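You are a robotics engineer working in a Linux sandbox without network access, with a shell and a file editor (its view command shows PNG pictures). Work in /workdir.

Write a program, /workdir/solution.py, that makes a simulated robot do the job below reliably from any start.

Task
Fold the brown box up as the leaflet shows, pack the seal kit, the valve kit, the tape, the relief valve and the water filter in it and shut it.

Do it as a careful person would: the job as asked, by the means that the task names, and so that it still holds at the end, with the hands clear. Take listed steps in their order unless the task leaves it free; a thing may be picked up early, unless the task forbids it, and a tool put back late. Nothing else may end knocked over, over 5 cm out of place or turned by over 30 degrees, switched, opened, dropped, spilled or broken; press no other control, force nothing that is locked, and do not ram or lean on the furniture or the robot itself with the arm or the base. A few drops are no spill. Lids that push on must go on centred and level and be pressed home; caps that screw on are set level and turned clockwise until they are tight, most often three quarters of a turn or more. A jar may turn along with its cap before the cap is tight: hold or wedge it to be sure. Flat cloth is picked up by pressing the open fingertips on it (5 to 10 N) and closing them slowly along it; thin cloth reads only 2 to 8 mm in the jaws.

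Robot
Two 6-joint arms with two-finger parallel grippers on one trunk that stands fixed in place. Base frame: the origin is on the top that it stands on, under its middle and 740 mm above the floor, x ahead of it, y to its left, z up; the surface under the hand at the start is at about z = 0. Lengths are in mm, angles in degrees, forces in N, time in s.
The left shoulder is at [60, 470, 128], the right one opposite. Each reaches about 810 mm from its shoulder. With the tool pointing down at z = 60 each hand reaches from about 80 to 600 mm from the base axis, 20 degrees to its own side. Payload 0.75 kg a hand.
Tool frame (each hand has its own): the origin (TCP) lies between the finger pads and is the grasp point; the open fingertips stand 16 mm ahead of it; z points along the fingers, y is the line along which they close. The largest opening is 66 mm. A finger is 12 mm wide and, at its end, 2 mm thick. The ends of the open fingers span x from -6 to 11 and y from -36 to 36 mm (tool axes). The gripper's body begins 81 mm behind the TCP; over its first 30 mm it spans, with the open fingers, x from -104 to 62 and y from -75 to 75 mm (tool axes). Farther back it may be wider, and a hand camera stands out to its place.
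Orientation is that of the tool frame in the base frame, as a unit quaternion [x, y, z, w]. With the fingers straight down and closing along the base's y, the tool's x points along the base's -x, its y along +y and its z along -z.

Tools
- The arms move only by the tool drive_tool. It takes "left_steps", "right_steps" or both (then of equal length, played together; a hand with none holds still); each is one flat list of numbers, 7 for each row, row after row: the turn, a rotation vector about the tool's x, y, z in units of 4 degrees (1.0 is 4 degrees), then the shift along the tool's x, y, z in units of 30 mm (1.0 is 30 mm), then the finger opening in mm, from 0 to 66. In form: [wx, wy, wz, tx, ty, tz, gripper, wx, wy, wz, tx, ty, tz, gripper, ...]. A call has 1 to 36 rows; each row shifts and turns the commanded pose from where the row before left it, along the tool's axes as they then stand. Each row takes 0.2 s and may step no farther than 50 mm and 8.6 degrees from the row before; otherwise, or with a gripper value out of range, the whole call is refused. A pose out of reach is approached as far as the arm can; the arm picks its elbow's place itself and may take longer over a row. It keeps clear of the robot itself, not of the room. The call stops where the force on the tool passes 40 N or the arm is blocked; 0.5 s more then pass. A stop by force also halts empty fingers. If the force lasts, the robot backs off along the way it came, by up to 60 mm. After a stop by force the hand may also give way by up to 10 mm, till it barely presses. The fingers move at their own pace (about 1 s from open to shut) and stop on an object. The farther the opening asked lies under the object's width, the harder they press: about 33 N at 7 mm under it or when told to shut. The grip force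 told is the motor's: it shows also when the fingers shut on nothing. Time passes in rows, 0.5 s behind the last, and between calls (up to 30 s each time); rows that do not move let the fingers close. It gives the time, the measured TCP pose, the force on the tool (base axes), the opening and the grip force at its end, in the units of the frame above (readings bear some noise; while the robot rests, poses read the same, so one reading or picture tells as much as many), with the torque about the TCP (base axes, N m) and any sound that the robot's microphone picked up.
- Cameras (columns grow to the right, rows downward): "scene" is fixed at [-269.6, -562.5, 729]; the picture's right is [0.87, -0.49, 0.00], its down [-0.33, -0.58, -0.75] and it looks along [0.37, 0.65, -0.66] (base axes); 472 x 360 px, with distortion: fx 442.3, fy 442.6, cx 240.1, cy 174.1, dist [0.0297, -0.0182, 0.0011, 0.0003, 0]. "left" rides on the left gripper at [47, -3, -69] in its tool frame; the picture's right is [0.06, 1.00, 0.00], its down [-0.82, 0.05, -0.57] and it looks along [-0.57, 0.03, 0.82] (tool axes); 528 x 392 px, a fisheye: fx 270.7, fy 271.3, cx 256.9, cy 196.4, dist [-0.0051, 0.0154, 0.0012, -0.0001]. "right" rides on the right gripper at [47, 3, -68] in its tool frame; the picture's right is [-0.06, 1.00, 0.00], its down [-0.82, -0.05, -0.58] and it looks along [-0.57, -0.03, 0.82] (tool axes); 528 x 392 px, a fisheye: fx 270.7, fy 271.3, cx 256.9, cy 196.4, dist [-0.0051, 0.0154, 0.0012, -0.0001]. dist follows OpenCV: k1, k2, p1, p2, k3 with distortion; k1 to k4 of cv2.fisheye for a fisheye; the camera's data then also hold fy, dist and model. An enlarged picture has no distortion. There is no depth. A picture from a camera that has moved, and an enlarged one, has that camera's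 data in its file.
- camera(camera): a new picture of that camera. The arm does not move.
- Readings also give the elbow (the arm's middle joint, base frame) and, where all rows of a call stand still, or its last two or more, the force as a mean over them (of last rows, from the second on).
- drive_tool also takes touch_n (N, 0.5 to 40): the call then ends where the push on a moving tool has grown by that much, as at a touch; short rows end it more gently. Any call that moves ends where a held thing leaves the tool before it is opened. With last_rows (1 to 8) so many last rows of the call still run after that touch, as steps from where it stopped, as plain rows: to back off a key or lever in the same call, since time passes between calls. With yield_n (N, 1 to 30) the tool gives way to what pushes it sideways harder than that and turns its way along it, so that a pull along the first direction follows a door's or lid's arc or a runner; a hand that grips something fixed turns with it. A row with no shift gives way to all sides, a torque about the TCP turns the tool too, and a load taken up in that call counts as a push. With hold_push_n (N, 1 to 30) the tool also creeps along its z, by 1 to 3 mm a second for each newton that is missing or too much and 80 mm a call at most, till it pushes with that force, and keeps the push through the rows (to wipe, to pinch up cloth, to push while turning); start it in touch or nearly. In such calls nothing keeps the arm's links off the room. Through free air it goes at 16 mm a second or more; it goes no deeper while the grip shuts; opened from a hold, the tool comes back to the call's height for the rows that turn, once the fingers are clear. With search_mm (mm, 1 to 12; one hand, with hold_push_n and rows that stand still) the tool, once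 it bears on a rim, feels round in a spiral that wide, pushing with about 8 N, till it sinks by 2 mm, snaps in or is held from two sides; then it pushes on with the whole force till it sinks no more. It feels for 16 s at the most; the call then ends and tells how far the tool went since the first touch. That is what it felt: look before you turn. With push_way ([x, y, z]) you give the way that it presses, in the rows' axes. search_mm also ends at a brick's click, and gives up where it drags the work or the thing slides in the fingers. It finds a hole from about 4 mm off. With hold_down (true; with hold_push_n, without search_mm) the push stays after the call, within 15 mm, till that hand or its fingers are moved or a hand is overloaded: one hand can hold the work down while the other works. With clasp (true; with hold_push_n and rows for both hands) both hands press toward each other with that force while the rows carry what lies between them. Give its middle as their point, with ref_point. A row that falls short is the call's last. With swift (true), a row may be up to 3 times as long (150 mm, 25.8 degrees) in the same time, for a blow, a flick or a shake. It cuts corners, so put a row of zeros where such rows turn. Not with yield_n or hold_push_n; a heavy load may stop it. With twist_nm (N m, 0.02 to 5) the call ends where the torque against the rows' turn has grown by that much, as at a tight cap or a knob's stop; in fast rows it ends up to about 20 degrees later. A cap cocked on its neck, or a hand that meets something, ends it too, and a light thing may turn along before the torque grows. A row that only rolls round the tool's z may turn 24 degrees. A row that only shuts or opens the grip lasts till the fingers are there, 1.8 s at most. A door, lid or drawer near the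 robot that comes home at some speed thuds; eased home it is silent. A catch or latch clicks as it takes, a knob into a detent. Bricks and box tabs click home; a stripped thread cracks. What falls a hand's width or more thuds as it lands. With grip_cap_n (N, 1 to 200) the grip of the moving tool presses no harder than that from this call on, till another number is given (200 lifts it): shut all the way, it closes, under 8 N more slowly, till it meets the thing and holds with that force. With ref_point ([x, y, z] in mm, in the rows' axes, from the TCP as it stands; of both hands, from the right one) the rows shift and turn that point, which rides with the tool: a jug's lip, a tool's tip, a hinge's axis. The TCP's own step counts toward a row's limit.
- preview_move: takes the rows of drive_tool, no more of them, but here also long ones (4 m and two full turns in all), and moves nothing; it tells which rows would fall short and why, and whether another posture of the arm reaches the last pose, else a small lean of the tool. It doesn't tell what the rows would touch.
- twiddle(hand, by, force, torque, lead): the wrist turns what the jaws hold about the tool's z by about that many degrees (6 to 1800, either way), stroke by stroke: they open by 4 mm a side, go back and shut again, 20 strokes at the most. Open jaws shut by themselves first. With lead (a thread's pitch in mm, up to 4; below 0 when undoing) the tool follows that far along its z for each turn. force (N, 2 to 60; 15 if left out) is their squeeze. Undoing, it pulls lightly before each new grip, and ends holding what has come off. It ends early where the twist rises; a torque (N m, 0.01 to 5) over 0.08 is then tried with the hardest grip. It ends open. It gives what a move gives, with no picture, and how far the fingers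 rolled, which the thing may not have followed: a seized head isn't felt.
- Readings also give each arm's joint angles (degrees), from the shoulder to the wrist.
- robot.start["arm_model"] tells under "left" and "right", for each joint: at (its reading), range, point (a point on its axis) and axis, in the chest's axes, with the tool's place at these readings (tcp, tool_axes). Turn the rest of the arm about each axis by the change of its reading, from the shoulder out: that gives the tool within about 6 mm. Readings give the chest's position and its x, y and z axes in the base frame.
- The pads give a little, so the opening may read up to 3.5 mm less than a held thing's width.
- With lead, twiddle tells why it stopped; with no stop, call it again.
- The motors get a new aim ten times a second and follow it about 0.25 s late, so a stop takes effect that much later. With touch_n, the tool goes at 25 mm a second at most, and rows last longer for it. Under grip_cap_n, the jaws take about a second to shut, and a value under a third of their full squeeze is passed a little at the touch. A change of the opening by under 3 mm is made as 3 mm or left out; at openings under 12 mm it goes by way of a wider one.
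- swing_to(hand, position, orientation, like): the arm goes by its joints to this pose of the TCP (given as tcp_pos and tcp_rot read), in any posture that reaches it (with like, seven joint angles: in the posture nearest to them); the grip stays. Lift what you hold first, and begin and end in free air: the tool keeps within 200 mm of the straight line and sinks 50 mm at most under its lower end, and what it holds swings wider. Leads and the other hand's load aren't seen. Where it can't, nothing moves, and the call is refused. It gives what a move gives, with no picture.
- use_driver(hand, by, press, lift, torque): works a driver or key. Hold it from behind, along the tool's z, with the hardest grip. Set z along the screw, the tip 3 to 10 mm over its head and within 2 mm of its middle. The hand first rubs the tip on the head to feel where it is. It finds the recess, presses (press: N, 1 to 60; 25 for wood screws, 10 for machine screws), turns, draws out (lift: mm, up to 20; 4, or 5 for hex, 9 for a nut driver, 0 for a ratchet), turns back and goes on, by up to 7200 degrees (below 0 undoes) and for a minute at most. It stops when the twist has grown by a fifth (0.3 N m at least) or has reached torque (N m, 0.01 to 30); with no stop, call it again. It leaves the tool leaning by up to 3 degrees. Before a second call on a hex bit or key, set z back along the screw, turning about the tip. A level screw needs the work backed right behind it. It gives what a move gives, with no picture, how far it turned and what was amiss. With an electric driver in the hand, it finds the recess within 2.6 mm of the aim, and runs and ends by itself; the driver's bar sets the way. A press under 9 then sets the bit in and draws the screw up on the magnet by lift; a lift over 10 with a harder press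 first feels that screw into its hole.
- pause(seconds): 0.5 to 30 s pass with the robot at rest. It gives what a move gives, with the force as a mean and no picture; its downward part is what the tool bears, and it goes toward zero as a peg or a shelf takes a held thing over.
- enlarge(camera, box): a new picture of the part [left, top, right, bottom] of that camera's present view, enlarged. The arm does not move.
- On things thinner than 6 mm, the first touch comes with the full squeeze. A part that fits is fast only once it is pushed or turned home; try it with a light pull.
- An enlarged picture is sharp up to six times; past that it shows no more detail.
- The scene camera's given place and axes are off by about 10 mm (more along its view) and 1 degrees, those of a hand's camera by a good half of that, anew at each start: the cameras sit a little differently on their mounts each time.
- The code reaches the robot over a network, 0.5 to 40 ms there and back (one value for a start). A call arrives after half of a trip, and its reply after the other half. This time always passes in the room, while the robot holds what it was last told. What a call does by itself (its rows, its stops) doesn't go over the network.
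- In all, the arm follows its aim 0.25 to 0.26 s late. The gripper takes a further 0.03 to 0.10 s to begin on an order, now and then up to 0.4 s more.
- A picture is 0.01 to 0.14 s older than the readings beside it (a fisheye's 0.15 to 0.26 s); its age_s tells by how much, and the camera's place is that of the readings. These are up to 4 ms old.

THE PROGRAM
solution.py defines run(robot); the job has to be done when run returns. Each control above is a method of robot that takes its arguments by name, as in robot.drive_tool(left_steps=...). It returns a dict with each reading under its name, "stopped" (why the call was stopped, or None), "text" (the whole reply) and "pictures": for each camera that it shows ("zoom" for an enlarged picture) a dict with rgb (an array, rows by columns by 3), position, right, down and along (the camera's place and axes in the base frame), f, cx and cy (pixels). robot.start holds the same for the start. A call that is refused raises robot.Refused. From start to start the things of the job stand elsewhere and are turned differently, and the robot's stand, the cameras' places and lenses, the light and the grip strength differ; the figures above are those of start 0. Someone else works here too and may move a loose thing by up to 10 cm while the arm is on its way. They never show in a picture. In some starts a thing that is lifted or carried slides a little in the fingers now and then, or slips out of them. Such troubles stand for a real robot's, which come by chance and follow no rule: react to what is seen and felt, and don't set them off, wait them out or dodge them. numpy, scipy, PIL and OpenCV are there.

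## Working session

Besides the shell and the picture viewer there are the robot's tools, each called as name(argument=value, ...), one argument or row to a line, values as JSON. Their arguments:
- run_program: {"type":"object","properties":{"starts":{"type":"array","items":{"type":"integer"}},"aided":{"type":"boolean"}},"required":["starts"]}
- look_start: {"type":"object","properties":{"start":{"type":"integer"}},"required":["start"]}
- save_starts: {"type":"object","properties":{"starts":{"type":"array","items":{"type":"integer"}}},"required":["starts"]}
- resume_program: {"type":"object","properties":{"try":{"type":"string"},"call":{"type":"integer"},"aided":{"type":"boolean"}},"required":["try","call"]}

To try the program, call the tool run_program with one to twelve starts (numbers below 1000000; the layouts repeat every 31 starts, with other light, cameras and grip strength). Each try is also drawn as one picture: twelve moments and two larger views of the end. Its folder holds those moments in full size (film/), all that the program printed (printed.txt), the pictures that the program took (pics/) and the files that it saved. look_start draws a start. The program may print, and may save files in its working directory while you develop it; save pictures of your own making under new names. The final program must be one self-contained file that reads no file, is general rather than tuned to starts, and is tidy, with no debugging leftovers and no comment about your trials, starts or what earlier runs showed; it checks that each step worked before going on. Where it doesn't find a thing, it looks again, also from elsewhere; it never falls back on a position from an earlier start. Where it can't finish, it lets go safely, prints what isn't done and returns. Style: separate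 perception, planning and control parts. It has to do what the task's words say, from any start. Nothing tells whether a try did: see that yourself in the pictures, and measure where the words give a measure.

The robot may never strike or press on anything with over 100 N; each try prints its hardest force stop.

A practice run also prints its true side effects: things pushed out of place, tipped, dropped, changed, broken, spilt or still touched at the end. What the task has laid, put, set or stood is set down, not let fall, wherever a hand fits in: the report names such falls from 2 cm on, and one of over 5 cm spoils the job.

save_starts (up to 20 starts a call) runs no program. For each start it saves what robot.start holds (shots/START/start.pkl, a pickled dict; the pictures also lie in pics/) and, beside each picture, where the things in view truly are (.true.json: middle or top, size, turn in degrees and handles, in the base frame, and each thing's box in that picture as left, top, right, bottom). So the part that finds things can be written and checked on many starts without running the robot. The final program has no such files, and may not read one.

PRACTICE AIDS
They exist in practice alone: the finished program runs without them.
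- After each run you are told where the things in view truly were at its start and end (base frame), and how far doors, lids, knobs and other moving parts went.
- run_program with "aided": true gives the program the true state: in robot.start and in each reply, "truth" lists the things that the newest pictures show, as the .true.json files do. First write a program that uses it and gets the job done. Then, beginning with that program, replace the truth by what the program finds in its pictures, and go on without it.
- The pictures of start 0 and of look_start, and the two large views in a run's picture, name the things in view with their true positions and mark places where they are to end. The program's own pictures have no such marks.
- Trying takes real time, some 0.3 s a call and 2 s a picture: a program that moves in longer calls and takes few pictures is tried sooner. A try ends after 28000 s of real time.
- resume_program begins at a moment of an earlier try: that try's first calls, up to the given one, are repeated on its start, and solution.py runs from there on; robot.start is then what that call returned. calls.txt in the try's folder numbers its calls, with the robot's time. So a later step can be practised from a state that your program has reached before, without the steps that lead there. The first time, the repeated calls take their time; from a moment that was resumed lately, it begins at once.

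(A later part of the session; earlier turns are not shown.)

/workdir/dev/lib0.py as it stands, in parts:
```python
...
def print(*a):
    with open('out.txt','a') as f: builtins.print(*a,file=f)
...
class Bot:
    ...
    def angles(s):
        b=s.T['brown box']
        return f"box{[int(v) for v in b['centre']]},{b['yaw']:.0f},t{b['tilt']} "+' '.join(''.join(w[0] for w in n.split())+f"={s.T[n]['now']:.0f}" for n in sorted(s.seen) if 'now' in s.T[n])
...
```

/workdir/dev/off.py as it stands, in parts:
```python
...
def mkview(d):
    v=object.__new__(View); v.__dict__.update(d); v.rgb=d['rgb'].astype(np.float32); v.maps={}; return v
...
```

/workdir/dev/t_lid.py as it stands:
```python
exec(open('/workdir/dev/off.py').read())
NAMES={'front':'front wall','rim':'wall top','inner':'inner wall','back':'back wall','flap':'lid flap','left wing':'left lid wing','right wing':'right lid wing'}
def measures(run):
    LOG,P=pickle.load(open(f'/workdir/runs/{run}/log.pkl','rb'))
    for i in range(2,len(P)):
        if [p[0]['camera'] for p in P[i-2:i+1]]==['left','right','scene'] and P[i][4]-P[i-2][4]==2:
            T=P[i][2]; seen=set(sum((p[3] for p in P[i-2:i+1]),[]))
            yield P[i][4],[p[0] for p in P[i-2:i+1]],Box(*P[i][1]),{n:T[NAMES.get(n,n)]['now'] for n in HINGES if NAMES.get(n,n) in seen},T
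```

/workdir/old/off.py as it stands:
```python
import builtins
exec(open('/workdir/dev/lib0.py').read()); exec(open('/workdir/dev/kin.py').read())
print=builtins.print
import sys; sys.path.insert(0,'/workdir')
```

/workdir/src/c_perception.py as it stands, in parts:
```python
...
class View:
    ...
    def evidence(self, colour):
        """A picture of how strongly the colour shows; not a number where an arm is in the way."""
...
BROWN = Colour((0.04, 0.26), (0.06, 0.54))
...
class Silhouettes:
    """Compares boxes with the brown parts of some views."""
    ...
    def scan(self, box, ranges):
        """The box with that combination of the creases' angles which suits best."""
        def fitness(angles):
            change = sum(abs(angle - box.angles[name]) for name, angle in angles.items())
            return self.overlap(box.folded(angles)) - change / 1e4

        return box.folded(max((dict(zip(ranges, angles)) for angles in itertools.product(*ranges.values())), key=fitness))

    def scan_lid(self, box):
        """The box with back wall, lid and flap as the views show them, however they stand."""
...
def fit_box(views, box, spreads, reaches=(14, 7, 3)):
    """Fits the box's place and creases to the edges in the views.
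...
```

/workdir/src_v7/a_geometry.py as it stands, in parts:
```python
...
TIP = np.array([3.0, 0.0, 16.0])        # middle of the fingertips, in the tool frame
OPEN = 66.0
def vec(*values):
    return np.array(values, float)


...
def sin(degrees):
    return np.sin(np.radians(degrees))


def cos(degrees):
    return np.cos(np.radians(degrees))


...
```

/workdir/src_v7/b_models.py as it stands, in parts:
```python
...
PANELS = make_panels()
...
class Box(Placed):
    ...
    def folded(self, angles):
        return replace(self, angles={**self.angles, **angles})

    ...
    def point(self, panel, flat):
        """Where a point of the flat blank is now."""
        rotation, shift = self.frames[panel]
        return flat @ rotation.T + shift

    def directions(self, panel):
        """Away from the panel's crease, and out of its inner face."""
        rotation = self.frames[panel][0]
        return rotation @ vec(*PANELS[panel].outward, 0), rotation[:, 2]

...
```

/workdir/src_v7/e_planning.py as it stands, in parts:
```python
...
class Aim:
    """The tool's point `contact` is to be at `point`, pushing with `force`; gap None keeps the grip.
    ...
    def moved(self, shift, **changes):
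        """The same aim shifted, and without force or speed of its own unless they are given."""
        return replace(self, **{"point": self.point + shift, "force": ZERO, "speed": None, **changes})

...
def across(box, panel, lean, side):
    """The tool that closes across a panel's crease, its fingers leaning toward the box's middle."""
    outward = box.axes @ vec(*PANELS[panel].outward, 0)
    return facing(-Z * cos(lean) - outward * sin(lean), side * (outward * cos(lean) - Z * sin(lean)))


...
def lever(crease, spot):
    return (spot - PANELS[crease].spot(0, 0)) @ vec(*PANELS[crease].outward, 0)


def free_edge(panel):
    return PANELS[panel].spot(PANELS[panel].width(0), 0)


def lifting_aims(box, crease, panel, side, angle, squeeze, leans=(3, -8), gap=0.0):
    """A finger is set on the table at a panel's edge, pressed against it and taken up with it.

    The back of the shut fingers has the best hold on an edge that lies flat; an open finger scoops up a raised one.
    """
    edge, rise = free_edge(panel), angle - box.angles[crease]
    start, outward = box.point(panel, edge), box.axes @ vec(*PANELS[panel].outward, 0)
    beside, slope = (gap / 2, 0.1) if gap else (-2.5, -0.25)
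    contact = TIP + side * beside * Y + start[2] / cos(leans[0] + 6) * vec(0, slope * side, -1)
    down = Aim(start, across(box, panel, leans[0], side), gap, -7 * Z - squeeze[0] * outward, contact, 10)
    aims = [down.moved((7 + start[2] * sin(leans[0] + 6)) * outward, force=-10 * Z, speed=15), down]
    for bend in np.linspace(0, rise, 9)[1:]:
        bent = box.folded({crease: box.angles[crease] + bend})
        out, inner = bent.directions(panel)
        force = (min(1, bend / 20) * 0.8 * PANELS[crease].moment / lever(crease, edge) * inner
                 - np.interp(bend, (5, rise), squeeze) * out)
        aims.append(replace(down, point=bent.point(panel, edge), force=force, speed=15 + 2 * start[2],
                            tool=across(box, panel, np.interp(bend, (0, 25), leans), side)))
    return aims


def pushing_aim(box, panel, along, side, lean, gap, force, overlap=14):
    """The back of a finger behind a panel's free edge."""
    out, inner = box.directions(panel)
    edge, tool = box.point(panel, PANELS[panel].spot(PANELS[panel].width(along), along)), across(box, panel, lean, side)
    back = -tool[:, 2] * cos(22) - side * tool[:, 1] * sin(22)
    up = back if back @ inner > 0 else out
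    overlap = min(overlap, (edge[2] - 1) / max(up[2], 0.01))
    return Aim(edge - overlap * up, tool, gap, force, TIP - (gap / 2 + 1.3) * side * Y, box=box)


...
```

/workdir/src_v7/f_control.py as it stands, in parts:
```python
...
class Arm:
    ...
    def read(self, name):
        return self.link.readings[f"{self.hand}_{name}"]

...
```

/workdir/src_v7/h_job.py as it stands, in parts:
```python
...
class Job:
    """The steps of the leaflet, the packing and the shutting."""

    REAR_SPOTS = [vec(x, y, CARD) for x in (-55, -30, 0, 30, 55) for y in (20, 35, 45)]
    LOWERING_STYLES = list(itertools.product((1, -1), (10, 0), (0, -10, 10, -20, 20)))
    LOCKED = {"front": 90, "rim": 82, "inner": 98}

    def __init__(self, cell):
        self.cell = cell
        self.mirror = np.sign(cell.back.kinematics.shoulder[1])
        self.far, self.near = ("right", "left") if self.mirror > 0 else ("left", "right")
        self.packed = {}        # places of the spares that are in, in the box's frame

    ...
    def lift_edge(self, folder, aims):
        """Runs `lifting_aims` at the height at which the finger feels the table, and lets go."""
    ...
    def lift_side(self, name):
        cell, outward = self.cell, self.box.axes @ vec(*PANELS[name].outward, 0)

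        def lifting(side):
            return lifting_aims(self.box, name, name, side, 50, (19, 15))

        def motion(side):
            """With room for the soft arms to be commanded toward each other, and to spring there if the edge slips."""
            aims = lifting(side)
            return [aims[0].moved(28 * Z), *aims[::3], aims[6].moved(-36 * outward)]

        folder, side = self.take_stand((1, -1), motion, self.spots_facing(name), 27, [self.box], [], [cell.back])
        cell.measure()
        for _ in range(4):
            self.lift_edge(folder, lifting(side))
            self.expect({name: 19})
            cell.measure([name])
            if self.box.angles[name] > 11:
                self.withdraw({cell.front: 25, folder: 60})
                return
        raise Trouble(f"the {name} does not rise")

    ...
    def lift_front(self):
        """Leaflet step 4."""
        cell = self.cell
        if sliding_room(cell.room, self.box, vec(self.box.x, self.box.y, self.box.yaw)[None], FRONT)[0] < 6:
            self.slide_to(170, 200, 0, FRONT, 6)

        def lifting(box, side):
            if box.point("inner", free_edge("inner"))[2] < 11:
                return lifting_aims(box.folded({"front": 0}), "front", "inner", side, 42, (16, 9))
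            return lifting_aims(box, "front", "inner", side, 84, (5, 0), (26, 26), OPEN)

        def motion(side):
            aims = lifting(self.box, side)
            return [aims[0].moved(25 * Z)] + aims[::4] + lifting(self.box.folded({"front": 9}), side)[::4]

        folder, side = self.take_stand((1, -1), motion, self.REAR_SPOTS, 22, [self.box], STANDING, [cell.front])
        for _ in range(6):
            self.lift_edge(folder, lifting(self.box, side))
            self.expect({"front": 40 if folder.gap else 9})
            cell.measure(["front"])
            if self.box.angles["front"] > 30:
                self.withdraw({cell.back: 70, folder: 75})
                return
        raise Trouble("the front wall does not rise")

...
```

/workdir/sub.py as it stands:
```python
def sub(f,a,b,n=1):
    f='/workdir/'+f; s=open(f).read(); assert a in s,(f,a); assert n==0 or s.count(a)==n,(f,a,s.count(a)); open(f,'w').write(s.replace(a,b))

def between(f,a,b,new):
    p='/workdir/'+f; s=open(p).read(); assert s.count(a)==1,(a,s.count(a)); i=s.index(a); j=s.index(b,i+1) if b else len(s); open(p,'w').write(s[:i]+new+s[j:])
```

View /workdir/view/a.png

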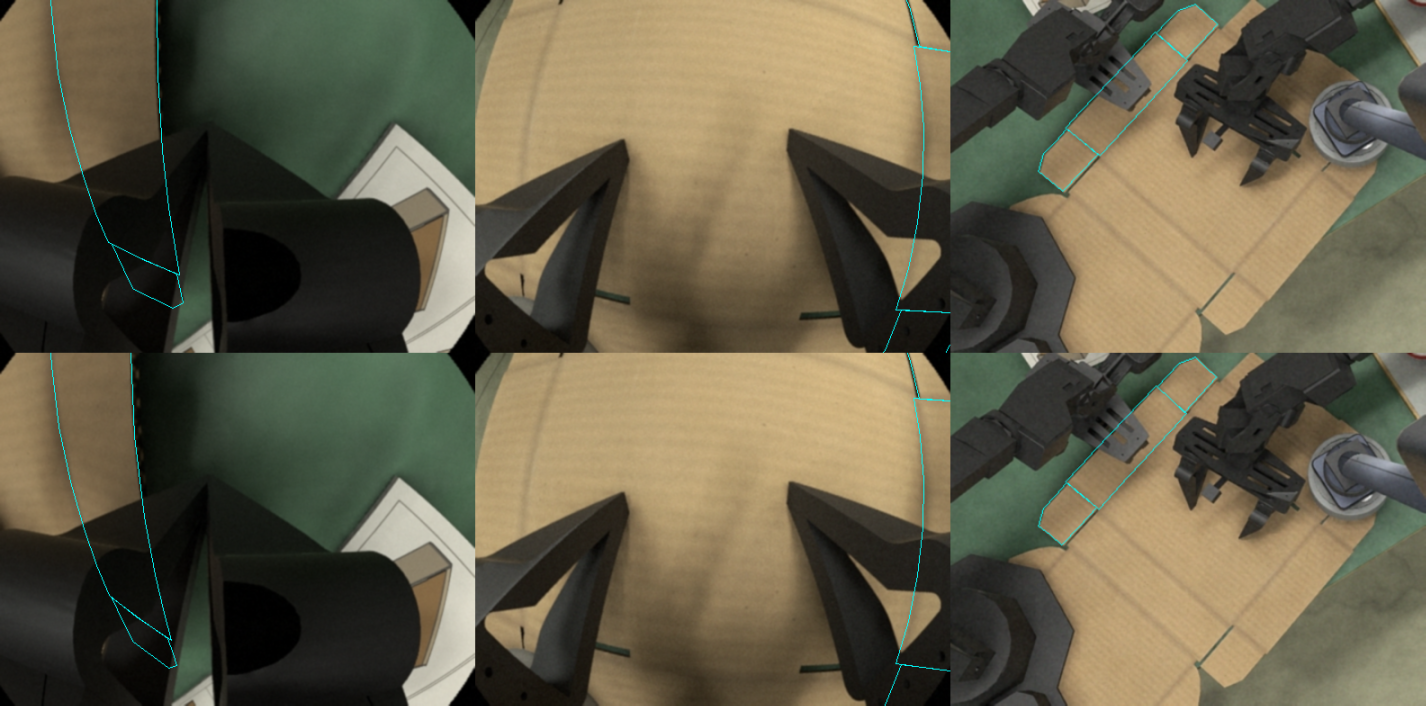

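```bash
cd /workdir && cat > /tmp/t13.py <<'E'
import sys,re
WS=[float(x) for x in sys.argv[1].split(',')]; RUNS=sys.argv[2:]
exec(open('/workdir/dev/t_lid.py').read())
import collections
FULL={'rs':'right side','ls':'left side','rw':'right wing','lw':'left wing'}
def meas(views,box,doubtful,loose,w,slack=5):
    spreads = {"x": slack, "y": slack, "yaw": slack / 2.5, **dict.fromkeys(loose, 5.0)}
    S=Silhouettes(views); S.weights=[]
    for view in views:
        brown, lit = view.evidence(BROWN), view.rgb.max(-1) > BROWN.brightness[0]
        signs = np.nan_to_num(np.where(brown == 0, np.where(lit,-1.0,-w), np.sign(brown)))
        S.weights.append(signs[::3, ::3] / ((signs > 0).sum() / 9 + 2000))
    if "lid" in doubtful:
        box = S.scan_lid(box); spreads.update(dict.fromkeys(("back", "lid", "flap"), 8.0))
    for name in [name for name in doubtful if name not in spreads]:
        box = S.scan(fit_box(views, box, spreads), {name: range(0, 121, 4)}); spreads[name] = 5.0
    return fit_box(views, box, spreads)
R=collections.defaultdict(list)
for run in RUNS:
    M={int(l.split()[1][1:]):re.findall(r' ([a-z]+) -?\d+/(-?\d+)',l) for l in open(f'/workdir/runs/{run}/out.txt') if l.startswith('meas')}
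    for call,vs,b,ta,T in measures(run):
        names=[FULL.get(n,n) for n,_ in M.get(call,[])]
        if not names or names[0]=='back' or names==['lid','flap']: continue
        true=float(M[call][0][1])
        if 'side' in names[0] and true<12 and call%3: continue
        views=[mkview(d) for d in vs]
        for w in WS:
            m=meas(views,b,names[:1],names[1:],w); e=m.angles[names[0]]-true
            if names[0]=='lid': e=max([e]+[m.angles[k]-ta[k] for k in('back','flap') if k in ta],key=abs)
            R[names[0].split()[-1],w].append((e,run[-3:],call,true))
for k in sorted(R):
    e=np.array([x[0] for x in R[k]]); print(k,len(e),'med',np.median(np.abs(e)).round(1),[f"{r}#{c}:{t+x:.0f}/{t:.0f}" for x,r,c,t in R[k] if abs(x)>(7 if k[0]=='side' else 11)])
E
R=($(ls runs | grep ^068)); (timeout 560 python3 /tmp/t13.py 0,0.3,1 ${R[@]:0:6} > /tmp/a.txt 2>&1 & timeout 560 python3 /tmp/t13.py 0,0.3,1 ${R[@]:6} > /tmp/b.txt 2>&1; wait); cat /tmp/a.txt /tmp/b.txt | tr -d "'" | cut -c1-260
```

```text
(front, 0.0) 19 med 5.7 [314#281:55/44]
(front, 0.3) 19 med 5.9 [314#281:55/44]
(front, 1.0) 19 med 6.1 [314#281:55/44]
(lid, 0.0) 15 med 5.8 [314#467:-2/12, 314#605:80/95, 317#581:71/94, 320#572:73/95, 322#614:80/95]
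(lid, 0.3) 15 med 5.8 [314#467:-2/12, 314#605:80/95, 317#581:71/94, 320#572:76/95, 322#614:80/95]
(lid, 1.0) 15 med 5.8 [314#467:-2/12, 314#605:80/95, 317#581:72/94, 320#572:75/95, 322#614:80/95]
(side, 0.0) 30 med 1.9 [317#160:122/92, 320#146:120/92, 322#71:13/21, 322#154:72/93, 322#167:78/94]
(side, 0.3) 30 med 1.9 [317#160:122/92, 320#146:120/92, 322#71:13/21, 322#154:72/93, 322#167:78/94]
(side, 1.0) 30 med 1.9 [317#160:122/92, 320#146:120/92, 322#71:13/21, 322#154:72/93, 322#167:78/94]
(wing, 0.0) 10 med 1.7 [320#397:119/102]
(wing, 0.3) 10 med 1.7 [320#397:119/102]
(wing, 1.0) 10 med 1.7 [320#397:119/102]
(front, 0.0) 10 med 6.5 []
(front, 0.3) 10 med 6.5 []
(front, 1.0) 10 med 6.5 []
(lid, 0.0) 9 med 5.6 []
(lid, 0.3) 9 med 5.6 [323#571:77/95]
(lid, 1.0) 9 med 5.6 []
(side, 0.0) 40 med 1.4 [329#157:121/94, 333#75:8/25, 335#67:6/24, 335#75:-2/34]
(side, 0.3) 40 med 1.4 [329#157:121/94]
(side, 1.0) 40 med 1.4 [329#157:121/94]
(wing, 0.0) 6 med 4.3 [333#409:116/102]
(wing, 0.3) 6 med 4.3 [333#409:116/102]
(wing, 1.0) 6 med 4.3 [333#409:116/102]
```

```bash
cd /workdir && python3 - <<'E'
from sub import *
sub('src/c_perception.py','''            brown, lit = view.evidence(BROWN), view.rgb.max(-1) > BROWN.brightness[0]
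            signs = np.nan_to_num(np.where(brown == 0, -1.0 * lit, np.sign(brown)))
''','''            signs = np.nan_to_num(2 * np.sign(view.evidence(BROWN)) - 1)
''')
E
./mk.sh; grep -n "def evidence" -A22 src/c_perception.py | head -40; cat > /tmp/t14.py <<'E'
import sys,glob,pickle,numpy as np
for r in sorted(glob.glob(f'/workdir/runs/{sys.argv[1]}_*')):
    LOG,P=pickle.load(open(r+'/log.pkl','rb')); last={}; out=[]
    for d,b,T,S,call in P:
        for n in('box leaflet','spares board'):
            if n in S:
                p=np.array(T[n]['centre'][:2])
                if n in last and np.abs(p-last[n][0]).max()>1: out.append(f'{n} {last[n][0]}->{p} #{last[n][1]}-{call}')
                last[n]=p,call
    if out: print(r[-3:],*out)
E
python3 /tmp/t14.py 068; for s in 329 320; do grep CHECKP runs/068_start$s/out.txt | sed -E 's/CHECKPOINT (\S+) call (\S+) t \S+ (\[[^]]*\]).*/\1#\2\3/' | tr '\n' ' '; echo; done
```

```text
47:    def evidence(self, colour):
48-        """A picture of how strongly the colour shows; not a number where an arm is in the way."""
49-        if colour not in self.maps:
50-            strength = 0.7 * np.abs(np.log((self.rgb.max(-1) + 6) / (100 if colour == BLACK else 25)))
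51-            shown = (colour.matches(self.rgb) * strength).astype(np.float32)
52-            for centre, radius in zip(*self.hands):
53-                depth = (centre - self.position) @ self.axes[:, 2]
54-                if depth > radius + 12:
55-                    cv2.circle(shown, np.round(self.project(centre)).astype(int).tolist(),
56-                               int(self.focal[0] * (radius + 3) / depth), np.nan, -1)
57-            self.maps[colour] = shown
58-        return self.maps[colour]
59-
60-    def behind_hands(self, points, margin=2.0):
61-        centres, radii = self.hands
62-        centres = centres - self.position
63-        apart = np.linalg.norm(centres, axis=1) > radii + 12
64-        centres, radii = centres[apart], radii[apart]
65-        rays = points - self.position
66-        along = unit(rays) @ centres.T
67-        aside = (centres ** 2).sum(1) - along ** 2
68-        nearer = (along > 0) & (along < np.linalg.norm(rays, axis=-1, keepdims=True) + radii)
69-        return (nearer & (aside < (radii + margin) ** 2)).any(-1)
329 box leaflet [399. 113.]->[407. 106.] #290-297
cal#34[91 188 1] s0#95[74 173 1] s1#159[147 215 1] s2#179[143 213 3] s3#198[143 214 2] s4#218[143 215 2] s5#237[144 215 2] s6#284[171 200 0] s7#325[172 37 6] s8#354[172 39 7] s9#384[171 36 6] s10#404[169 37 7] s11#454[175 33 4] s12#472[175 33 4] s13#490[177 33 4] s14#508[177 33 4] s15#526[177 33 4] s16#544[177 33 4] s17#579[177 33 4] 
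cal#33[87 190 -3] s0#82[88 188 -3] s1#148[165 212 0] s2#168[163 210 1] s3#187[163 210 1] s4#207[163 209 1] s5#227[164 207 1] s6#252[164 209 1] s7#295[166 9 -4] s8#324[165 10 -5] s9#377[160 69 12] s10#398[158 69 13] s11#448[170 1 -4] s12#466[170 1 -4] s13#484[170 1 -4] s14#502[170 1 -4] s15#520[170 1 -4] s16#538[170 1 -4] s17#573[171 -5 -4] 
```

```bash
cd /workdir && grep -n "def matches" -A8 src/c_perception.py; awk '/CHECKPOINT s5 /{f=1} /CHECKPOINT s7 /{f=0} f&&/^(berth|way|slid)/' runs/068_start329/out.txt | cut -c1-100;  awk '/CHECKPOINT s5 /{f=1} f&&/^(berth|way|slid)/' runs/068_start320/out.txt | cut -c1-100 | uniq; grep -h -E "^  !" runs/068_*/out.txt | sed -E 's/[0-9.]+/N/g' | cut -c1-150 | sort | uniq -c | sort -rn | head -12; grep -h -E "^(merit|pair)" runs/068_*/out.txt | awk '$2<5&&$2>-50{printf "%s %s; ",$1,$2}'
```

```text
85:    def matches(self, rgb):
86-        values = np.concatenate([chroma(rgb), rgb.max(-1, keepdims=True)], -1)
87-        low, high = np.array([self.redness, self.warmth, self.brightness]).T
88-        return ((values > low) & (values < high)).all(-1)
89-
90-
91-BROWN = Colour((0.04, 0.26), (0.06, 0.54))
92-PALE = Colour((-0.1, 0.08), (-0.1, 0.17), (70, np.inf))
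93-PAPER = Colour((-0.1, 0.5), (-0.1, 0.8))
berth [166. 220.   0.] 14
berth [168. 200.   0.] 14
way [154.3 207.4   1.3] 14
slid   #245 l (129.2 -53.5 35.3) e(-0.7 -2.3 1.9) F(-4 7 1) g2 [169 197 0 t1] rs=92 rbe=90 rfe=90 ls
berth [168.   36.5   7.5] 3
way [167.1 118.3   3.9] 3
slid   #293 l (105.5 -124.4 33.6) e(5.3 -2.9 0.1) F(-3 8 2) g2 [172 34 6 t1] front=37 rim=14 inner~1
berth [168. 220.  -0.] 14
berth [168.5   8.   -2. ] 14
way [164.2  28.2  -3.4] 3
slid   #261 l (112.9 -183.3 40.6) e(2.0 -7.2 7.2) F(-3 9 1) g2 [170 5 -3 t2] front=37 rim=13 inner~1
berth [170.    5.   -2.5] 14
berth [156.5  68.   13.5] 14
way [163.8  39.3  -4. ] 6
berth [156.5  68.   13.5] 14
berth [172.   5.  -3.] 14
way [172.   36.9 -11.3] 6
berth [172.   5.  -3.] 14
     10   ! ['stopped in row N (left hand): the force on the tool passed its limit at N N (the readings are from after the stop); the commanded pose is now th
      8   ! ['heard: click, click']
      4   ! ["right hand out of reach, approached as far as the arm can: row N (row N: the arm would meet the robot's body; short by N mm and N degrees)"]
      1   ! ['left hand out of reach, approached as far as the arm can: row N (row N: the arm would meet the other arm; short by N mm and N degrees)']
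merit 3.7; merit 3.8; merit 4.3; merit 4.0; merit 4.1; merit 3.3; merit 4.9; merit 3.3; merit 3.1; merit 4.6; pair 3.6; pair 3.8; pair 3.3; pair 3.8; pair 3.2; merit 3.1; merit 4.0; merit 3.5; merit 3.5; merit 3.8; 
```

```bash
cd /workdir && python3 - <<'E'
from sub import *
between('src/e_planning.py','def lifting_aims(','def pushing_aim(','''def lifting_aims(box, crease, panel, side, angle, squeeze, lean, gap=0.0):
    """A finger is set on the table at a panel's edge, pressed against it and taken up with it.

    The back of the shut fingers has the best hold on an edge that lies flat; an open finger scoops up a raised one.
    """
    edge, rise = free_edge(panel), angle - box.angles[crease]
    start, outward = box.point(panel, edge), box.axes @ vec(*PANELS[panel].outward, 0)
    beside, slope = (gap / 2, 0.1) if gap else (-2.5, -0.25)
    contact = TIP + side * beside * Y + start[2] / cos(lean + 6) * vec(0, slope * side, -1)
    down = Aim(start, across(box, panel, lean, side), gap, -8 * Z - squeeze[0] * outward, contact, 10)
    aims = [down.moved((7 + start[2] * sin(lean + 6)) * outward, force=-10 * Z, speed=15), down]
    for bend in np.linspace(0, rise, 9)[1:]:
        bent = box.folded({crease: box.angles[crease] + bend})
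        out, inner = bent.directions(panel)
        force = (min(1, bend / 20) * 0.8 * PANELS[crease].moment / lever(crease, edge) * inner
                 - np.interp(bend, (5, rise), squeeze) * out)
        aims.append(replace(down, point=bent.point(panel, edge), force=force, speed=15 + 2 * start[2]))
    return aims


''')
sub('src/h_job.py','''        def lifting(side):
            return lifting_aims(self.box, name, name, side, 50, (19, 15))
''','''        def lifting(side, lean=8):
            return lifting_aims(self.box, name, name, side, 50, (19, 15), lean)
''')
sub('src/h_job.py','''        for _ in range(4):
            self.lift_edge(folder, lifting(side))
''','''        for lean in self.LIFTING_LEANS:
            self.lift_edge(folder, lifting(side, lean))
''')
sub('src/h_job.py','''        def lifting(box, side):
            if box.point("inner", free_edge("inner"))[2] < 11:
                return lifting_aims(box.folded({"front": 0}), "front", "inner", side, 42, (16, 9))
            return lifting_aims(box, "front", "inner", side, 84, (5, 0), (26, 26), OPEN)
''','''        def lifting(box, side, lean=8):
            if box.point("inner", free_edge("inner"))[2] < 11:
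                return lifting_aims(box.folded({"front": 0}), "front", "inner", side, 42, (14, 9), lean)
            return lifting_aims(box, "front", "inner", side, 84, (5, 0), 26, OPEN)
''')
sub('src/h_job.py','''        for _ in range(6):
            self.lift_edge(folder, lifting(self.box, side))
''','''        for lean in self.LIFTING_LEANS:
            self.lift_edge(folder, lifting(self.box, side, lean))
''')
sub('src/h_job.py','''    LOWERING_STYLES =''','''    LIFTING_LEANS = (8, 6, -5, 4, 11, 0)
    LOWERING_STYLES =''')
E
./mk.sh
UP=6 ./dryall.sh 0 12 18 19 21 22 25 2; cat mk.sh; head -32 src/a_geometry.py
```

```text
0: 10.7@s2
18: 9.6@cal 10.8@s2
21: 9.1@cal 10.5@s2
22: 10.9@s2
25: 10.5@s2
2: 10.0@s2

cd /workdir; cat src/*.py dev/dbg.py dev/e.py > solution.py; rm -rf /tmp/inst; mkdir -m 777 /tmp/inst
"""Folds a flat roll-front mailer box, packs five spares into it and shuts it.

The file has five parts: models (arm, hand and box), perception, planning, control and the job.
Lengths are in mm, angles in degrees, forces in N.
"""
import itertools
import re
from contextlib import suppress
from dataclasses import dataclass, field, replace
from functools import cached_property, partial
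from typing import Callable

import cv2
import numpy as np
from scipy.spatial.distance import cdist
from scipy.spatial.transform import Rotation


class Trouble(Exception):
    """A step did not work."""


# ======================================================================================
# Models
# ======================================================================================

X, Y, Z = np.eye(3)
ZERO = np.zeros(3)
DOWN = np.diag([-1.0, 1.0, -1.0])       # tool pointing down, closing along y
TIP = np.array([3.0, 0.0, 16.0])        # middle of the fingertips, in the tool frame
OPEN = 66.0
```

run_program(
  starts=[328,331,335,321,403,404,411,419,420,425,429,433],
  aided=true,
)

```text
start 328: the program ran to its end; ended at 266 s after 181 calls; force stops 0; side effects: kit box is still touched; kit box right side is still touched; picture: runs/071_start328/film.png
truly, at the start (base frame, mm): brown box middle [60.0, 172.0, 2.0], turned -20.0 degrees; seal kit middle [13.0, -190.0, 22.0], turned -8.0 degrees; brown box inside top [60.0, 174.0, 3.0], turned -20.0 degrees; valve kit middle [3.0, -289.0, 22.0], turned -3.0 degrees; tape middle [112.0, -200.0, 21.0], turned -96.0 degrees; relief valve middle [107.0, -300.0, 23.0], turned -96.0 degrees; water filter middle [197.0, -259.0, 23.0], turned -6.0 degrees; brown box right lid wing middle [247.0, 333.0, 2.0], turned to 0.0 degrees (shut 90.0, open 0.0); brown box lid flap middle [164.0, 464.0, 2.0], turned to 0.0 degrees (shut 90.0, open 0.0); brown box lid middle [131.0, 371.0, 2.0], turned to 0.0 degrees (shut 90.0, open 0.0); brown box right back ear middle [221.0, 229.0, 2.0], turned to 0.0 degrees (shut 90.0, open 0.0); box leaflet middle [395.0, 109.0, 133.0], turned -97.0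 degrees; spares board middle [92.0, -248.0, 6.0], turned -96.0 degrees; brown box back wall middle [96.0, 274.0, 2.0], turned to -0.0 degrees (shut 90.0, open 0.0); brown box left lid wing middle [16.0, 416.0, 2.0], turned to 0.0 degrees (shut 90.0, open 0.0); orange t-shirt middle [616.0, -284.0, 46.0], its own corners (two of the hem, then the upper outer ends) [[518.0, -241.0, 2.0], [550.0, -260.0, 1.0], [520.0, -324.0, 30.0], [520.0, -309.0, 4.0]], the middle of its top edge [675.0, -305.0, 79.0], 12% lying open
truly, at the end (base frame, mm): brown box middle [69.0, 177.0, 2.0], turned -20.0 degrees; seal kit middle [13.0, -190.0, 22.0], turned -8.0 degrees; brown box inside top [70.0, 178.0, 3.0], turned -20.0 degrees; valve kit middle [3.0, -289.0, 22.0], turned -3.0 degrees; water filter middle [197.0, -259.0, 23.0], turned -6.0 degrees; brown box right side middle [153.0, 147.0, 21.0], turned to 131.6 degrees (shut 90.0, open 0.0); brown box right front ear middle [117.0, 45.0, 22.0], turned to -1.2 degrees (shut 90.0, open 0.0); brown box left side middle [-56.0, 222.0, 2.0], turned to 0.2 degrees (shut 90.0, open 0.0); brown box front wall middle [33.0, 75.0, 2.0], turned to 0.0 degrees (shut 90.0, open 0.0); brown box back wall middle [106.0, 278.0, 2.0], turned to 0.0 degrees (shut 90.0, open 0.0); brown box right back ear middle [190.0, 248.0, 22.0], turned to -1.2 degrees (shut 90.0, open 0.0); brown box wall top middle [23.0, 47.0, 2.0], turned to 0.0 degrees (shut 90.0, open 0.0); brown box left front ear middle [-92.0, 120.0, 2.0], turned to 0.0 degrees (shut 90.0, open 0.0); brown box left back ear middle [-19.0, 323.0, 2.0], turned to 0.2 degrees (shut 90.0, open 0.0); brown box inner wall middle [13.0, 19.0, 2.0], turned to 0.0 degrees (shut 90.0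, open 0.0); brown box lid middle [141.0, 375.0, 2.0], turned to -0.0 degrees (shut 90.0, open 0.0)
truly, parts that move: brown box right lid wing turns from 90 (shut) to 0 (open) degrees: 0 at the start, 0 to 0.1 on the way, 0.1 at the end; brown box lid flap turns from 90 (shut) to 0 (open) degrees: 0 at the start, 0 to 0 on the way, 0 at the end; brown box lid turns from 90 (shut) to 0 (open) degrees: 0 at the start, -0.1 to 0 on the way, -0 at the end; brown box right back ear turns from 90 (shut) to 0 (open) degrees: 0 at the start, -4.2 to 0.2 on the way, -1.2 at the end; brown box back wall turns from 90 (shut) to 0 (open) degrees: -0 at the start, -0 to 0.1 on the way, 0 at the end; brown box left lid wing turns from 90 (shut) to 0 (open) degrees: 0 at the start, 0 to 0 on the way, 0 at the end; brown box right side turns from 90 (shut) to 0 (open) degrees: 0 at the start, 0 to 136.5 on the way, 131.6 at the end; brown box right front ear turns from 90 (shut) to 0 (open) degrees: -0 at the start, -4.2 to -0 on the way, -1.2 at the end
Trying again: a move fell short.
Trying again: stopped in row 4 (left hand): the arm was blocked (hand on something outside); the commanded pose is now the measured one.
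Trying again: a move fell short.
Trying again: a move fell short.

start 331: the program ran to its end; ended at 994 s after 613 calls; force stops 0; side effects: none; picture: runs/071_start331/film.png
truly, at the start (base frame, mm): brown box middle [84.0, 182.0, 2.0], turned -19.0 degrees; seal kit middle [27.0, -139.0, 22.0], turned -9.0 degrees; brown box inside top [85.0, 183.0, 3.0], turned -19.0 degrees; valve kit middle [15.0, -238.0, 22.0], turned -4.0 degrees; tape middle [127.0, -152.0, 21.0], turned -97.0 degrees; relief valve middle [119.0, -251.0, 23.0], turned -97.0 degrees; water filter middle [210.0, -212.0, 23.0], turned -7.0 degrees; brown box right lid wing middle [270.0, 345.0, 2.0], turned to 0.0 degrees (shut 90.0, open 0.0); brown box lid flap middle [185.0, 475.0, 2.0], turned to 0.0 degrees (shut 90.0, open 0.0); brown box lid middle [153.0, 382.0, 2.0], turned to 0.0 degrees (shut 90.0, open 0.0); brown box right back ear middle [245.0, 240.0, 2.0], turned to 0.0 degrees (shut 90.0, open 0.0); spares board middle [105.0, -199.0, 6.0], turned -97.0 degrees; brown box back wall middle [119.0, 284.0, 2.0], turned to -0.0 degrees (shut 90.0, open 0.0); brown box left lid wing middle [38.0, 424.0, 2.0], turned to 0.0 degrees (shut 90.0, open 0.0); brown box right side middle [210.0, 138.0, 2.0], turned to 0.0 degrees (shut 90.0, open 0.0)
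truly, at the end (base frame, mm): brown box middle [179.0, 27.0, 2.0], turned 4.0 degrees; brown box back wall middle [173.0, 109.0, 28.0], turned to 87.7 degrees (shut 90.0, open 0.0); spares board middle [105.0, -199.0, 6.0], turned -97.0 degrees; brown box wall top middle [184.0, -51.0, 55.0], turned to 78.3 degrees (shut 90.0, open 0.0); brown box left back ear middle [96.0, 100.0, 28.0], turned to 89.5 degrees (shut 90.0, open 0.0); brown box lid middle [178.0, 34.0, 54.0], turned to 92.9 degrees (shut 90.0, open 0.0); brown box front wall middle [184.0, -55.0, 28.0], turned to 89.6 degrees (shut 90.0, open 0.0); brown box inner wall middle [184.0, -48.0, 30.0], turned to 100.7 degrees (shut 90.0, open 0.0); brown box lid flap middle [184.0, -43.0, 31.0], turned to 86.9 degrees (shut 90.0, open 0.0); brown box right lid wing middle [276.0, 38.0, 34.0], turned to 102.1 degrees (shut 90.0, open 0.0); brown box right side middle [284.0, 34.0, 28.0], turned to 91.1 degrees (shut 90.0, open 0.0); brown box left lid wing middle [81.0, 24.0, 34.0], turned to 102.1 degrees (shut 90.0, open 0.0); brown box left side middle [72.0, 20.0, 28.0], turned to 89.8 degrees (shut 90.0, open 0.0); box leaflet middle [399.0, 10.0, 133.0], turned -89.0 degrees
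truly, parts that move: brown box right lid wing turns from 90 (shut) to 0 (open) degrees: 0 at the start, 0 to 172 on the way, 102.1 at the end; brown box lid flap turns from 90 (shut) to 0 (open) degrees: 0 at the start, -20.4 to 120.3 on the way, 86.9 at the end; brown box lid turns from 90 (shut) to 0 (open) degrees: 0 at the start, -0.6 to 92.9 on the way, 92.9 at the end; brown box right back ear turns from 90 (shut) to 0 (open) degrees: 0 at the start, -69 to 153.3 on the way, 89.7 at the end; brown box back wall turns from 90 (shut) to 0 (open) degrees: -0 at the start, -0.4 to 90.5 on the way, 87.7 at the end; brown box left lid wing turns from 90 (shut) to 0 (open) degrees: 0 at the start, -0.2 to 172 on the way, 102.1 at the end; brown box right side turns from 90 (shut) to 0 (open) degrees: 0 at the start, 0 to 158.2 on the way, 91.1 at the end; brown box front wall turns from 90 (shut) to 0 (open) degrees: -0 at the start, -2 to 90.2 on the way, 89.6 at the end

start 335: the program ran to its end; ended at 999 s after 635 calls; force stops 0; side effects: none; picture: runs/071_start335/film.png
truly, at the start (base frame, mm): brown box middle [70.0, 169.0, 2.0], turned 18.0 degrees; seal kit middle [3.0, -170.0, 22.0], turned -3.0 degrees; brown box inside top [69.0, 170.0, 3.0], turned 18.0 degrees; valve kit middle [2.0, -270.0, 22.0], turned 2.0 degrees; tape middle [103.0, -171.0, 21.0], turned -91.0 degrees; relief valve middle [107.0, -271.0, 23.0], turned -91.0 degrees; water filter middle [192.0, -223.0, 23.0], turned -1.0 degrees; box leaflet middle [377.0, 38.0, 133.0], turned -95.0 degrees; brown box right front ear middle [229.0, 108.0, 2.0], turned to -0.0 degrees (shut 90.0, open 0.0); brown box inner wall middle [122.0, 9.0, 2.0],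 turned to -0.0 degrees (shut 90.0, open 0.0); brown box wall top middle [113.0, 37.0, 2.0], turned to -0.0 degrees (shut 90.0, open 0.0); brown box front wall middle [103.0, 66.0, 2.0], turned to -0.0 degrees (shut 90.0, open 0.0); brown box right side middle [196.0, 210.0, 2.0], turned to 0.0 degrees (shut 90.0, open 0.0); spares board middle [87.0, -221.0, 6.0], turned -91.0 degrees; brown box left front ear middle [-23.0, 25.0, 2.0], turned to -0.0 degrees (shut 90.0, open 0.0); brown box right back ear middle [163.0, 312.0, 2.0], turned to 0.0 degrees (shut 90.0, open 0.0)
truly, at the end (base frame, mm): brown box middle [167.0, 23.0, 2.0], turned -4.0 degrees; brown box back wall middle [172.0, 105.0, 28.0], turned to 87.9 degrees (shut 90.0, open 0.0); spares board middle [87.0, -221.0, 6.0], turned -91.0 degrees; brown box wall top middle [162.0, -55.0, 55.0], turned to 80.7 degrees (shut 90.0, open 0.0); brown box front wall middle [162.0, -59.0, 28.0], turned to 89.5 degrees (shut 90.0, open 0.0); brown box lid middle [167.0, 30.0, 51.0], turned to 94.6 degrees (shut 90.0, open 0.0); brown box inner wall middle [162.0, -52.0, 30.0], turned to 98.5 degrees (shut 90.0, open 0.0); brown box lid flap middle [162.0, -47.0, 26.0], turned to 85.2 degrees (shut 90.0, open 0.0); box leaflet middle [379.0, 37.0, 133.0], turned -96.0 degrees; brown box right lid wing middle [265.0, 21.0, 31.0], turned to 101.8 degrees (shut 90.0, open 0.0); brown box left lid wing middle [69.0, 33.0, 31.0], turned to 101.5 degrees (shut 90.0, open 0.0); brown box right side middle [272.0, 16.0, 28.0], turned to 91.2 degrees (shut 90.0, open 0.0); brown box left side middle [60.0, 29.0, 28.0], turned to 89.8 degrees (shut 90.0, open 0.0)
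truly, parts that move: brown box right front ear turns from 90 (shut) to 0 (open) degrees: -0 at the start, -69 to 153.6 on the way, 89.6 at the end; brown box inner wall turns from 90 (shut) to 0 (open) degrees: -0 at the start, -0.1 to 109 on the way, 98.5 at the end; brown box wall top turns from 90 (shut) to 0 (open) degrees: -0 at the start, -0.4 to 97.3 on the way, 80.7 at the end; brown box front wall turns from 90 (shut) to 0 (open) degrees: -0 at the start, -1.9 to 90.5 on the way, 89.5 at the end; brown box right side turns from 90 (shut) to 0 (open) degrees: 0 at the start, 0 to 158.2 on the way, 91.2 at the end; brown box left front ear turns from 90 (shut) to 0 (open) degrees: -0 at the start, -63.2 to 151.5 on the way, 89.6 at the end; brown box right back ear turns from 90 (shut) to 0 (open) degrees: 0 at the start, -68.9 to 154 on the way, 90 at the end; brown box back wall turns from 90 (shut) to 0 (open) degrees: -0 at the start, -1 to 90.5 on the way, 87.9 at the end

start 321: the program ran to its end; ended at 904 s after 566 calls; force stops 0; side effects: none; picture: runs/071_start321/film.png
truly, at the start (base frame, mm): brown box middle [196.0, -95.0, 2.0], turned -165.0 degrees; seal kit middle [247.0, 211.0, 22.0], turned 177.0 degrees; brown box inside top [196.0, -96.0, 3.0], turned -165.0 degrees; valve kit middle [249.0, 310.0, 22.0], turned -178.0 degrees; tape middle [147.0, 212.0, 21.0], turned 89.0 degrees; relief valve middle [144.0, 312.0, 23.0], turned 89.0 degrees; water filter middle [58.0, 264.0, 23.0], turned 179.0 degrees; brown box lid flap middle [278.0, -393.0, 2.0], turned to 0.0 degrees (shut 90.0, open 0.0); brown box left lid wing middle [371.0, -269.0, 2.0], turned to 0.0 degrees (shut 90.0, open 0.0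); brown box lid middle [252.0, -298.0, 2.0], turned to -0.0 degrees (shut 90.0, open 0.0); spares board middle [163.0, 262.0, 6.0], turned 89.0 degrees; brown box right lid wing middle [135.0, -334.0, 2.0], turned to 0.0 degrees (shut 90.0, open 0.0); brown box left back ear middle [353.0, -163.0, 2.0], turned to 0.0 degrees (shut 90.0, open 0.0); brown box back wall middle [225.0, -199.0, 2.0], turned to -0.0 degrees (shut 90.0, open 0.0); brown box right back ear middle [96.0, -234.0, 2.0], turned to 0.0 degrees (shut 90.0, open 0.0)
truly, at the end (base frame, mm): spares board middle [163.0, 262.0, 6.0], turned 89.0 degrees; brown box wall top middle [181.0, 57.0, 55.0], turned to 78.9 degrees (shut 90.0, open 0.0); brown box back wall middle [173.0, -104.0, 28.0], turned to 87.8 degrees (shut 90.0, open 0.0); brown box front wall middle [182.0, 61.0, 28.0], turned to 89.6 degrees (shut 90.0, open 0.0); brown box inner wall middle [181.0, 53.0, 30.0], turned to 100.2 degrees (shut 90.0, open 0.0); brown box lid flap middle [181.0, 49.0, 26.0], turned to 85.2 degrees (shut 90.0, open 0.0); brown box lid middle [177.0, -28.0, 51.0], turned to 94.6 degrees (shut 90.0, open 0.0); brown box left lid wing middle [275.0, -31.0, 31.0], turned to 101.6 degrees (shut 90.0, open 0.0); brown box left side middle [283.0, -27.0, 28.0], turned to 91.2 degrees (shut 90.0, open 0.0); brown box right lid wing middle [79.0, -20.0, 31.0], turned to 101.4 degrees (shut 90.0, open 0.0); brown box right side middle [71.0, -15.0, 28.0], turned to 91.3 degrees (shut 90.0, open 0.0)
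truly, parts that move: brown box lid flap turns from 90 (shut) to 0 (open) degrees: 0 at the start, -24.9 to 120.4 on the way, 85.2 at the end; brown box left lid wing turns from 90 (shut) to 0 (open) degrees: 0 at the start, 0 to 172 on the way, 101.6 at the end; brown box lid turns from 90 (shut) to 0 (open) degrees: -0 at the start, -0.6 to 94.6 on the way, 94.6 at the end; brown box right lid wing turns from 90 (shut) to 0 (open) degrees: 0 at the start, 0 to 172 on the way, 101.4 at the end; brown box left back ear turns from 90 (shut) to 0 (open) degrees: 0 at the start, -72.9 to 154.5 on the way, 89.5 at the end; brown box back wall turns from 90 (shut) to 0 (open) degrees: -0 at the start, -1.3 to 90.5 on the way, 87.8 at the end; brown box right back ear turns from 90 (shut) to 0 (open) degrees: 0 at the start, -68.2 to 152.8 on the way, 89.5 at the end; brown box inner wall turns from 90 (shut) to 0 (open) degrees: -0 at the start, -1.6 to 110.8 on the way, 100.2 at the end

start 403: the program ran to its end; ended at 1012 s after 645 calls; force stops 0; side effects: none; picture: runs/071_start403/film.png
truly, at the start (base frame, mm): brown box middle [79.0, 160.0, 2.0], turned 8.0 degrees; seal kit middle [27.0, -129.0, 22.0], turned -6.0 degrees; brown box inside top [79.0, 162.0, 3.0], turned 8.0 degrees; valve kit middle [21.0, -229.0, 22.0], turned -1.0 degrees; tape middle [127.0, -136.0, 21.0], turned -94.0 degrees; relief valve middle [126.0, -236.0, 23.0], turned -94.0 degrees; water filter middle [214.0, -192.0, 23.0], turned -4.0 degrees; brown box right lid wing middle [169.0, 391.0, 2.0], turned to 0.0 degrees (shut 90.0, open 0.0); brown box right back ear middle [195.0, 286.0, 2.0], turned to 0.0 degrees (shut 90.0, open 0.0);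 orange t-shirt middle [616.0, -284.0, 46.0], its own corners (two of the hem, then the upper outer ends) [[518.0, -241.0, 2.0], [550.0, -260.0, 1.0], [520.0, -324.0, 30.0], [520.0, -309.0, 4.0]], the middle of its top edge [675.0, -305.0, 79.0], 12% lying open; spares board middle [109.0, -185.0, 6.0], turned -94.0 degrees; box leaflet middle [395.0, 89.0, 133.0], turned -90.0 degrees; brown box right side middle [211.0, 180.0, 2.0], turned to 0.0 degrees (shut 90.0, open 0.0); brown box lid middle [49.0, 369.0, 2.0], turned to 0.0 degrees (shut 90.0, open 0.0)
truly, at the end (base frame, mm): brown box middle [173.0, 25.0, 2.0], turned 4.0 degrees; brown box back wall middle [168.0, 108.0, 28.0], turned to 87.8 degrees (shut 90.0, open 0.0); spares board middle [109.0, -185.0, 6.0], turned -94.0 degrees; brown box wall top middle [179.0, -53.0, 55.0], turned to 79.2 degrees (shut 90.0, open 0.0); brown box left back ear middle [91.0, 98.0, 28.0], turned to 89.5 degrees (shut 90.0, open 0.0); brown box lid middle [173.0, 32.0, 52.0], turned to 93.9 degrees (shut 90.0, open 0.0); brown box front wall middle [179.0, -56.0, 28.0], turned to 89.6 degrees (shut 90.0, open 0.0); brown box inner wall middle [179.0, -49.0, 30.0], turned to 99.9 degrees (shut 90.0, open 0.0); brown box lid flap middle [178.0, -45.0, 28.0], turned to 86.0 degrees (shut 90.0, open 0.0); box leaflet middle [402.0, 84.0, 133.0], turned -92.0 degrees; brown box right lid wing middle [271.0, 37.0, 32.0], turned to 100.7 degrees (shut 90.0, open 0.0); brown box right side middle [279.0, 33.0, 28.0], turned to 91.2 degrees (shut 90.0, open 0.0); brown box left lid wing middle [76.0, 23.0, 32.0], turned to 102.0 degrees (shut 90.0, open 0.0); brown box left side middle [67.0, 18.0, 28.0], turned to 89.8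 degrees (shut 90.0, open 0.0)
truly, parts that move: brown box right lid wing turns from 90 (shut) to 0 (open) degrees: 0 at the start, -0.1 to 172 on the way, 100.7 at the end; brown box right back ear turns from 90 (shut) to 0 (open) degrees: 0 at the start, -63.7 to 155.5 on the way, 90.7 at the end; brown box right side turns from 90 (shut) to 0 (open) degrees: 0 at the start, 0 to 156.4 on the way, 91.2 at the end; brown box lid turns from 90 (shut) to 0 (open) degrees: 0 at the start, -0.6 to 93.9 on the way, 93.9 at the end; brown box back wall turns from 90 (shut) to 0 (open) degrees: -0 at the start, -0.9 to 90.5 on the way, 87.8 at the end; brown box right front ear turns from 90 (shut) to 0 (open) degrees: -0 at the start, -63.8 to 153.2 on the way, 89.6 at the end; brown box front wall turns from 90 (shut) to 0 (open) degrees: -0 at the start, -2 to 90.4 on the way, 89.6 at the end; brown box left lid wing turns from 90 (shut) to 0 (open) degrees: 0 at the start, 0 to 172 on the way, 102 at the end
Trying again: a move fell short.

start 404: the program ran to its end; ended at 976 s after 612 calls; force stops 0; side effects: none; picture: runs/071_start404/film.png
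truly, at the start (base frame, mm): brown box middle [85.0, 159.0, 2.0], turned -8.0 degrees; seal kit middle [21.0, -193.0, 22.0], turned 7.0 degrees; brown box inside top [85.0, 160.0, 3.0], turned -8.0 degrees; valve kit middle [36.0, -292.0, 22.0], turned 12.0 degrees; tape middle [120.0, -178.0, 21.0], turned -81.0 degrees; relief valve middle [140.0, -276.0, 23.0], turned -81.0 degrees; water filter middle [216.0, -213.0, 23.0], turned 9.0 degrees; brown box right lid wing middle [236.0, 354.0, 2.0], turned to 0.0 degrees (shut 90.0, open 0.0); brown box lid flap middle [128.0, 466.0, 2.0], turned to 0.0 degrees (shut 90.0, open 0.0); spares board middle [113.0, -229.0, 6.0], turned -81.0 degrees; brown box right back ear middle [231.0, 247.0, 2.0], turned to 0.0 degrees (shut 90.0, open 0.0); brown box lid middle [114.0, 368.0, 2.0], turned to 0.0 degrees (shut 90.0, open 0.0); orange t-shirt middle [616.0, -284.0, 46.0], its own corners (two of the hem, then the upper outer ends) [[518.0, -241.0, 2.0], [550.0, -260.0, 1.0], [520.0, -324.0, 30.0], [520.0, -309.0, 4.0]], the middle of its top edge [675.0, -305.0, 79.0], 12% lying open; box leaflet middle [430.0, 74.0, 133.0], turned -84.0 degrees; brown box back wall middle [100.0, 266.0, 2.0], turned to -0.0 degrees (shut 90.0, open 0.0); brown box right side middle [216.0, 140.0, 2.0], turned to 0.0 degrees (shut 90.0, open 0.0)
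truly, at the end (base frame, mm): brown box middle [172.0, 24.0, 2.0], turned 5.0 degrees; spares board middle [113.0, -229.0, 6.0], turned -81.0 degrees; brown box back wall middle [166.0, 106.0, 28.0], turned to 87.8 degrees (shut 90.0, open 0.0); brown box wall top middle [178.0, -54.0, 55.0], turned to 79.6 degrees (shut 90.0, open 0.0); brown box front wall middle [179.0, -58.0, 28.0], turned to 89.6 degrees (shut 90.0, open 0.0); brown box inner wall middle [178.0, -51.0, 30.0], turned to 99.5 degrees (shut 90.0, open 0.0); brown box lid middle [172.0, 31.0, 51.0], turned to 94.6 degrees (shut 90.0, open 0.0); brown box lid flap middle [178.0, -46.0, 26.0], turned to 85.2 degrees (shut 90.0, open 0.0); brown box right lid wing middle [269.0, 36.0, 31.0], turned to 101.4 degrees (shut 90.0, open 0.0); brown box right side middle [278.0, 32.0, 28.0], turned to 91.2 degrees (shut 90.0, open 0.0); box leaflet middle [430.0, 74.0, 133.0], turned -84.0 degrees; brown box left lid wing middle [74.0, 21.0, 31.0], turned to 101.4 degrees (shut 90.0, open 0.0); brown box left side middle [66.0, 15.0, 28.0], turned to 90.1 degrees (shut 90.0, open 0.0)
truly, parts that move: brown box right lid wing turns from 90 (shut) to 0 (open) degrees: 0 at the start, 0 to 172 on the way, 101.4 at the end; brown box lid flap turns from 90 (shut) to 0 (open) degrees: 0 at the start, -20.5 to 124.3 on the way, 85.2 at the end; brown box right back ear turns from 90 (shut) to 0 (open) degrees: 0 at the start, -68.8 to 153.5 on the way, 89.5 at the end; brown box lid turns from 90 (shut) to 0 (open) degrees: 0 at the start, -0.7 to 94.6 on the way, 94.6 at the end; brown box back wall turns from 90 (shut) to 0 (open) degrees: -0 at the start, -1.4 to 90.5 on the way, 87.8 at the end; brown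 box right side turns from 90 (shut) to 0 (open) degrees: 0 at the start, 0 to 158.2 on the way, 91.2 at the end; brown box left back ear turns from 90 (shut) to 0 (open) degrees: 0 at the start, -68.7 to 152.5 on the way, 89.5 at the end; brown box front wall turns from 90 (shut) to 0 (open) degrees: -0 at the start, -2 to 90.5 on the way, 89.6 at the end
Trying again: the left arm does not reach.

start 411: the program ran to its end; ended at 1031 s after 671 calls; force stops 0; side effects: none; picture: runs/071_start411/film.png
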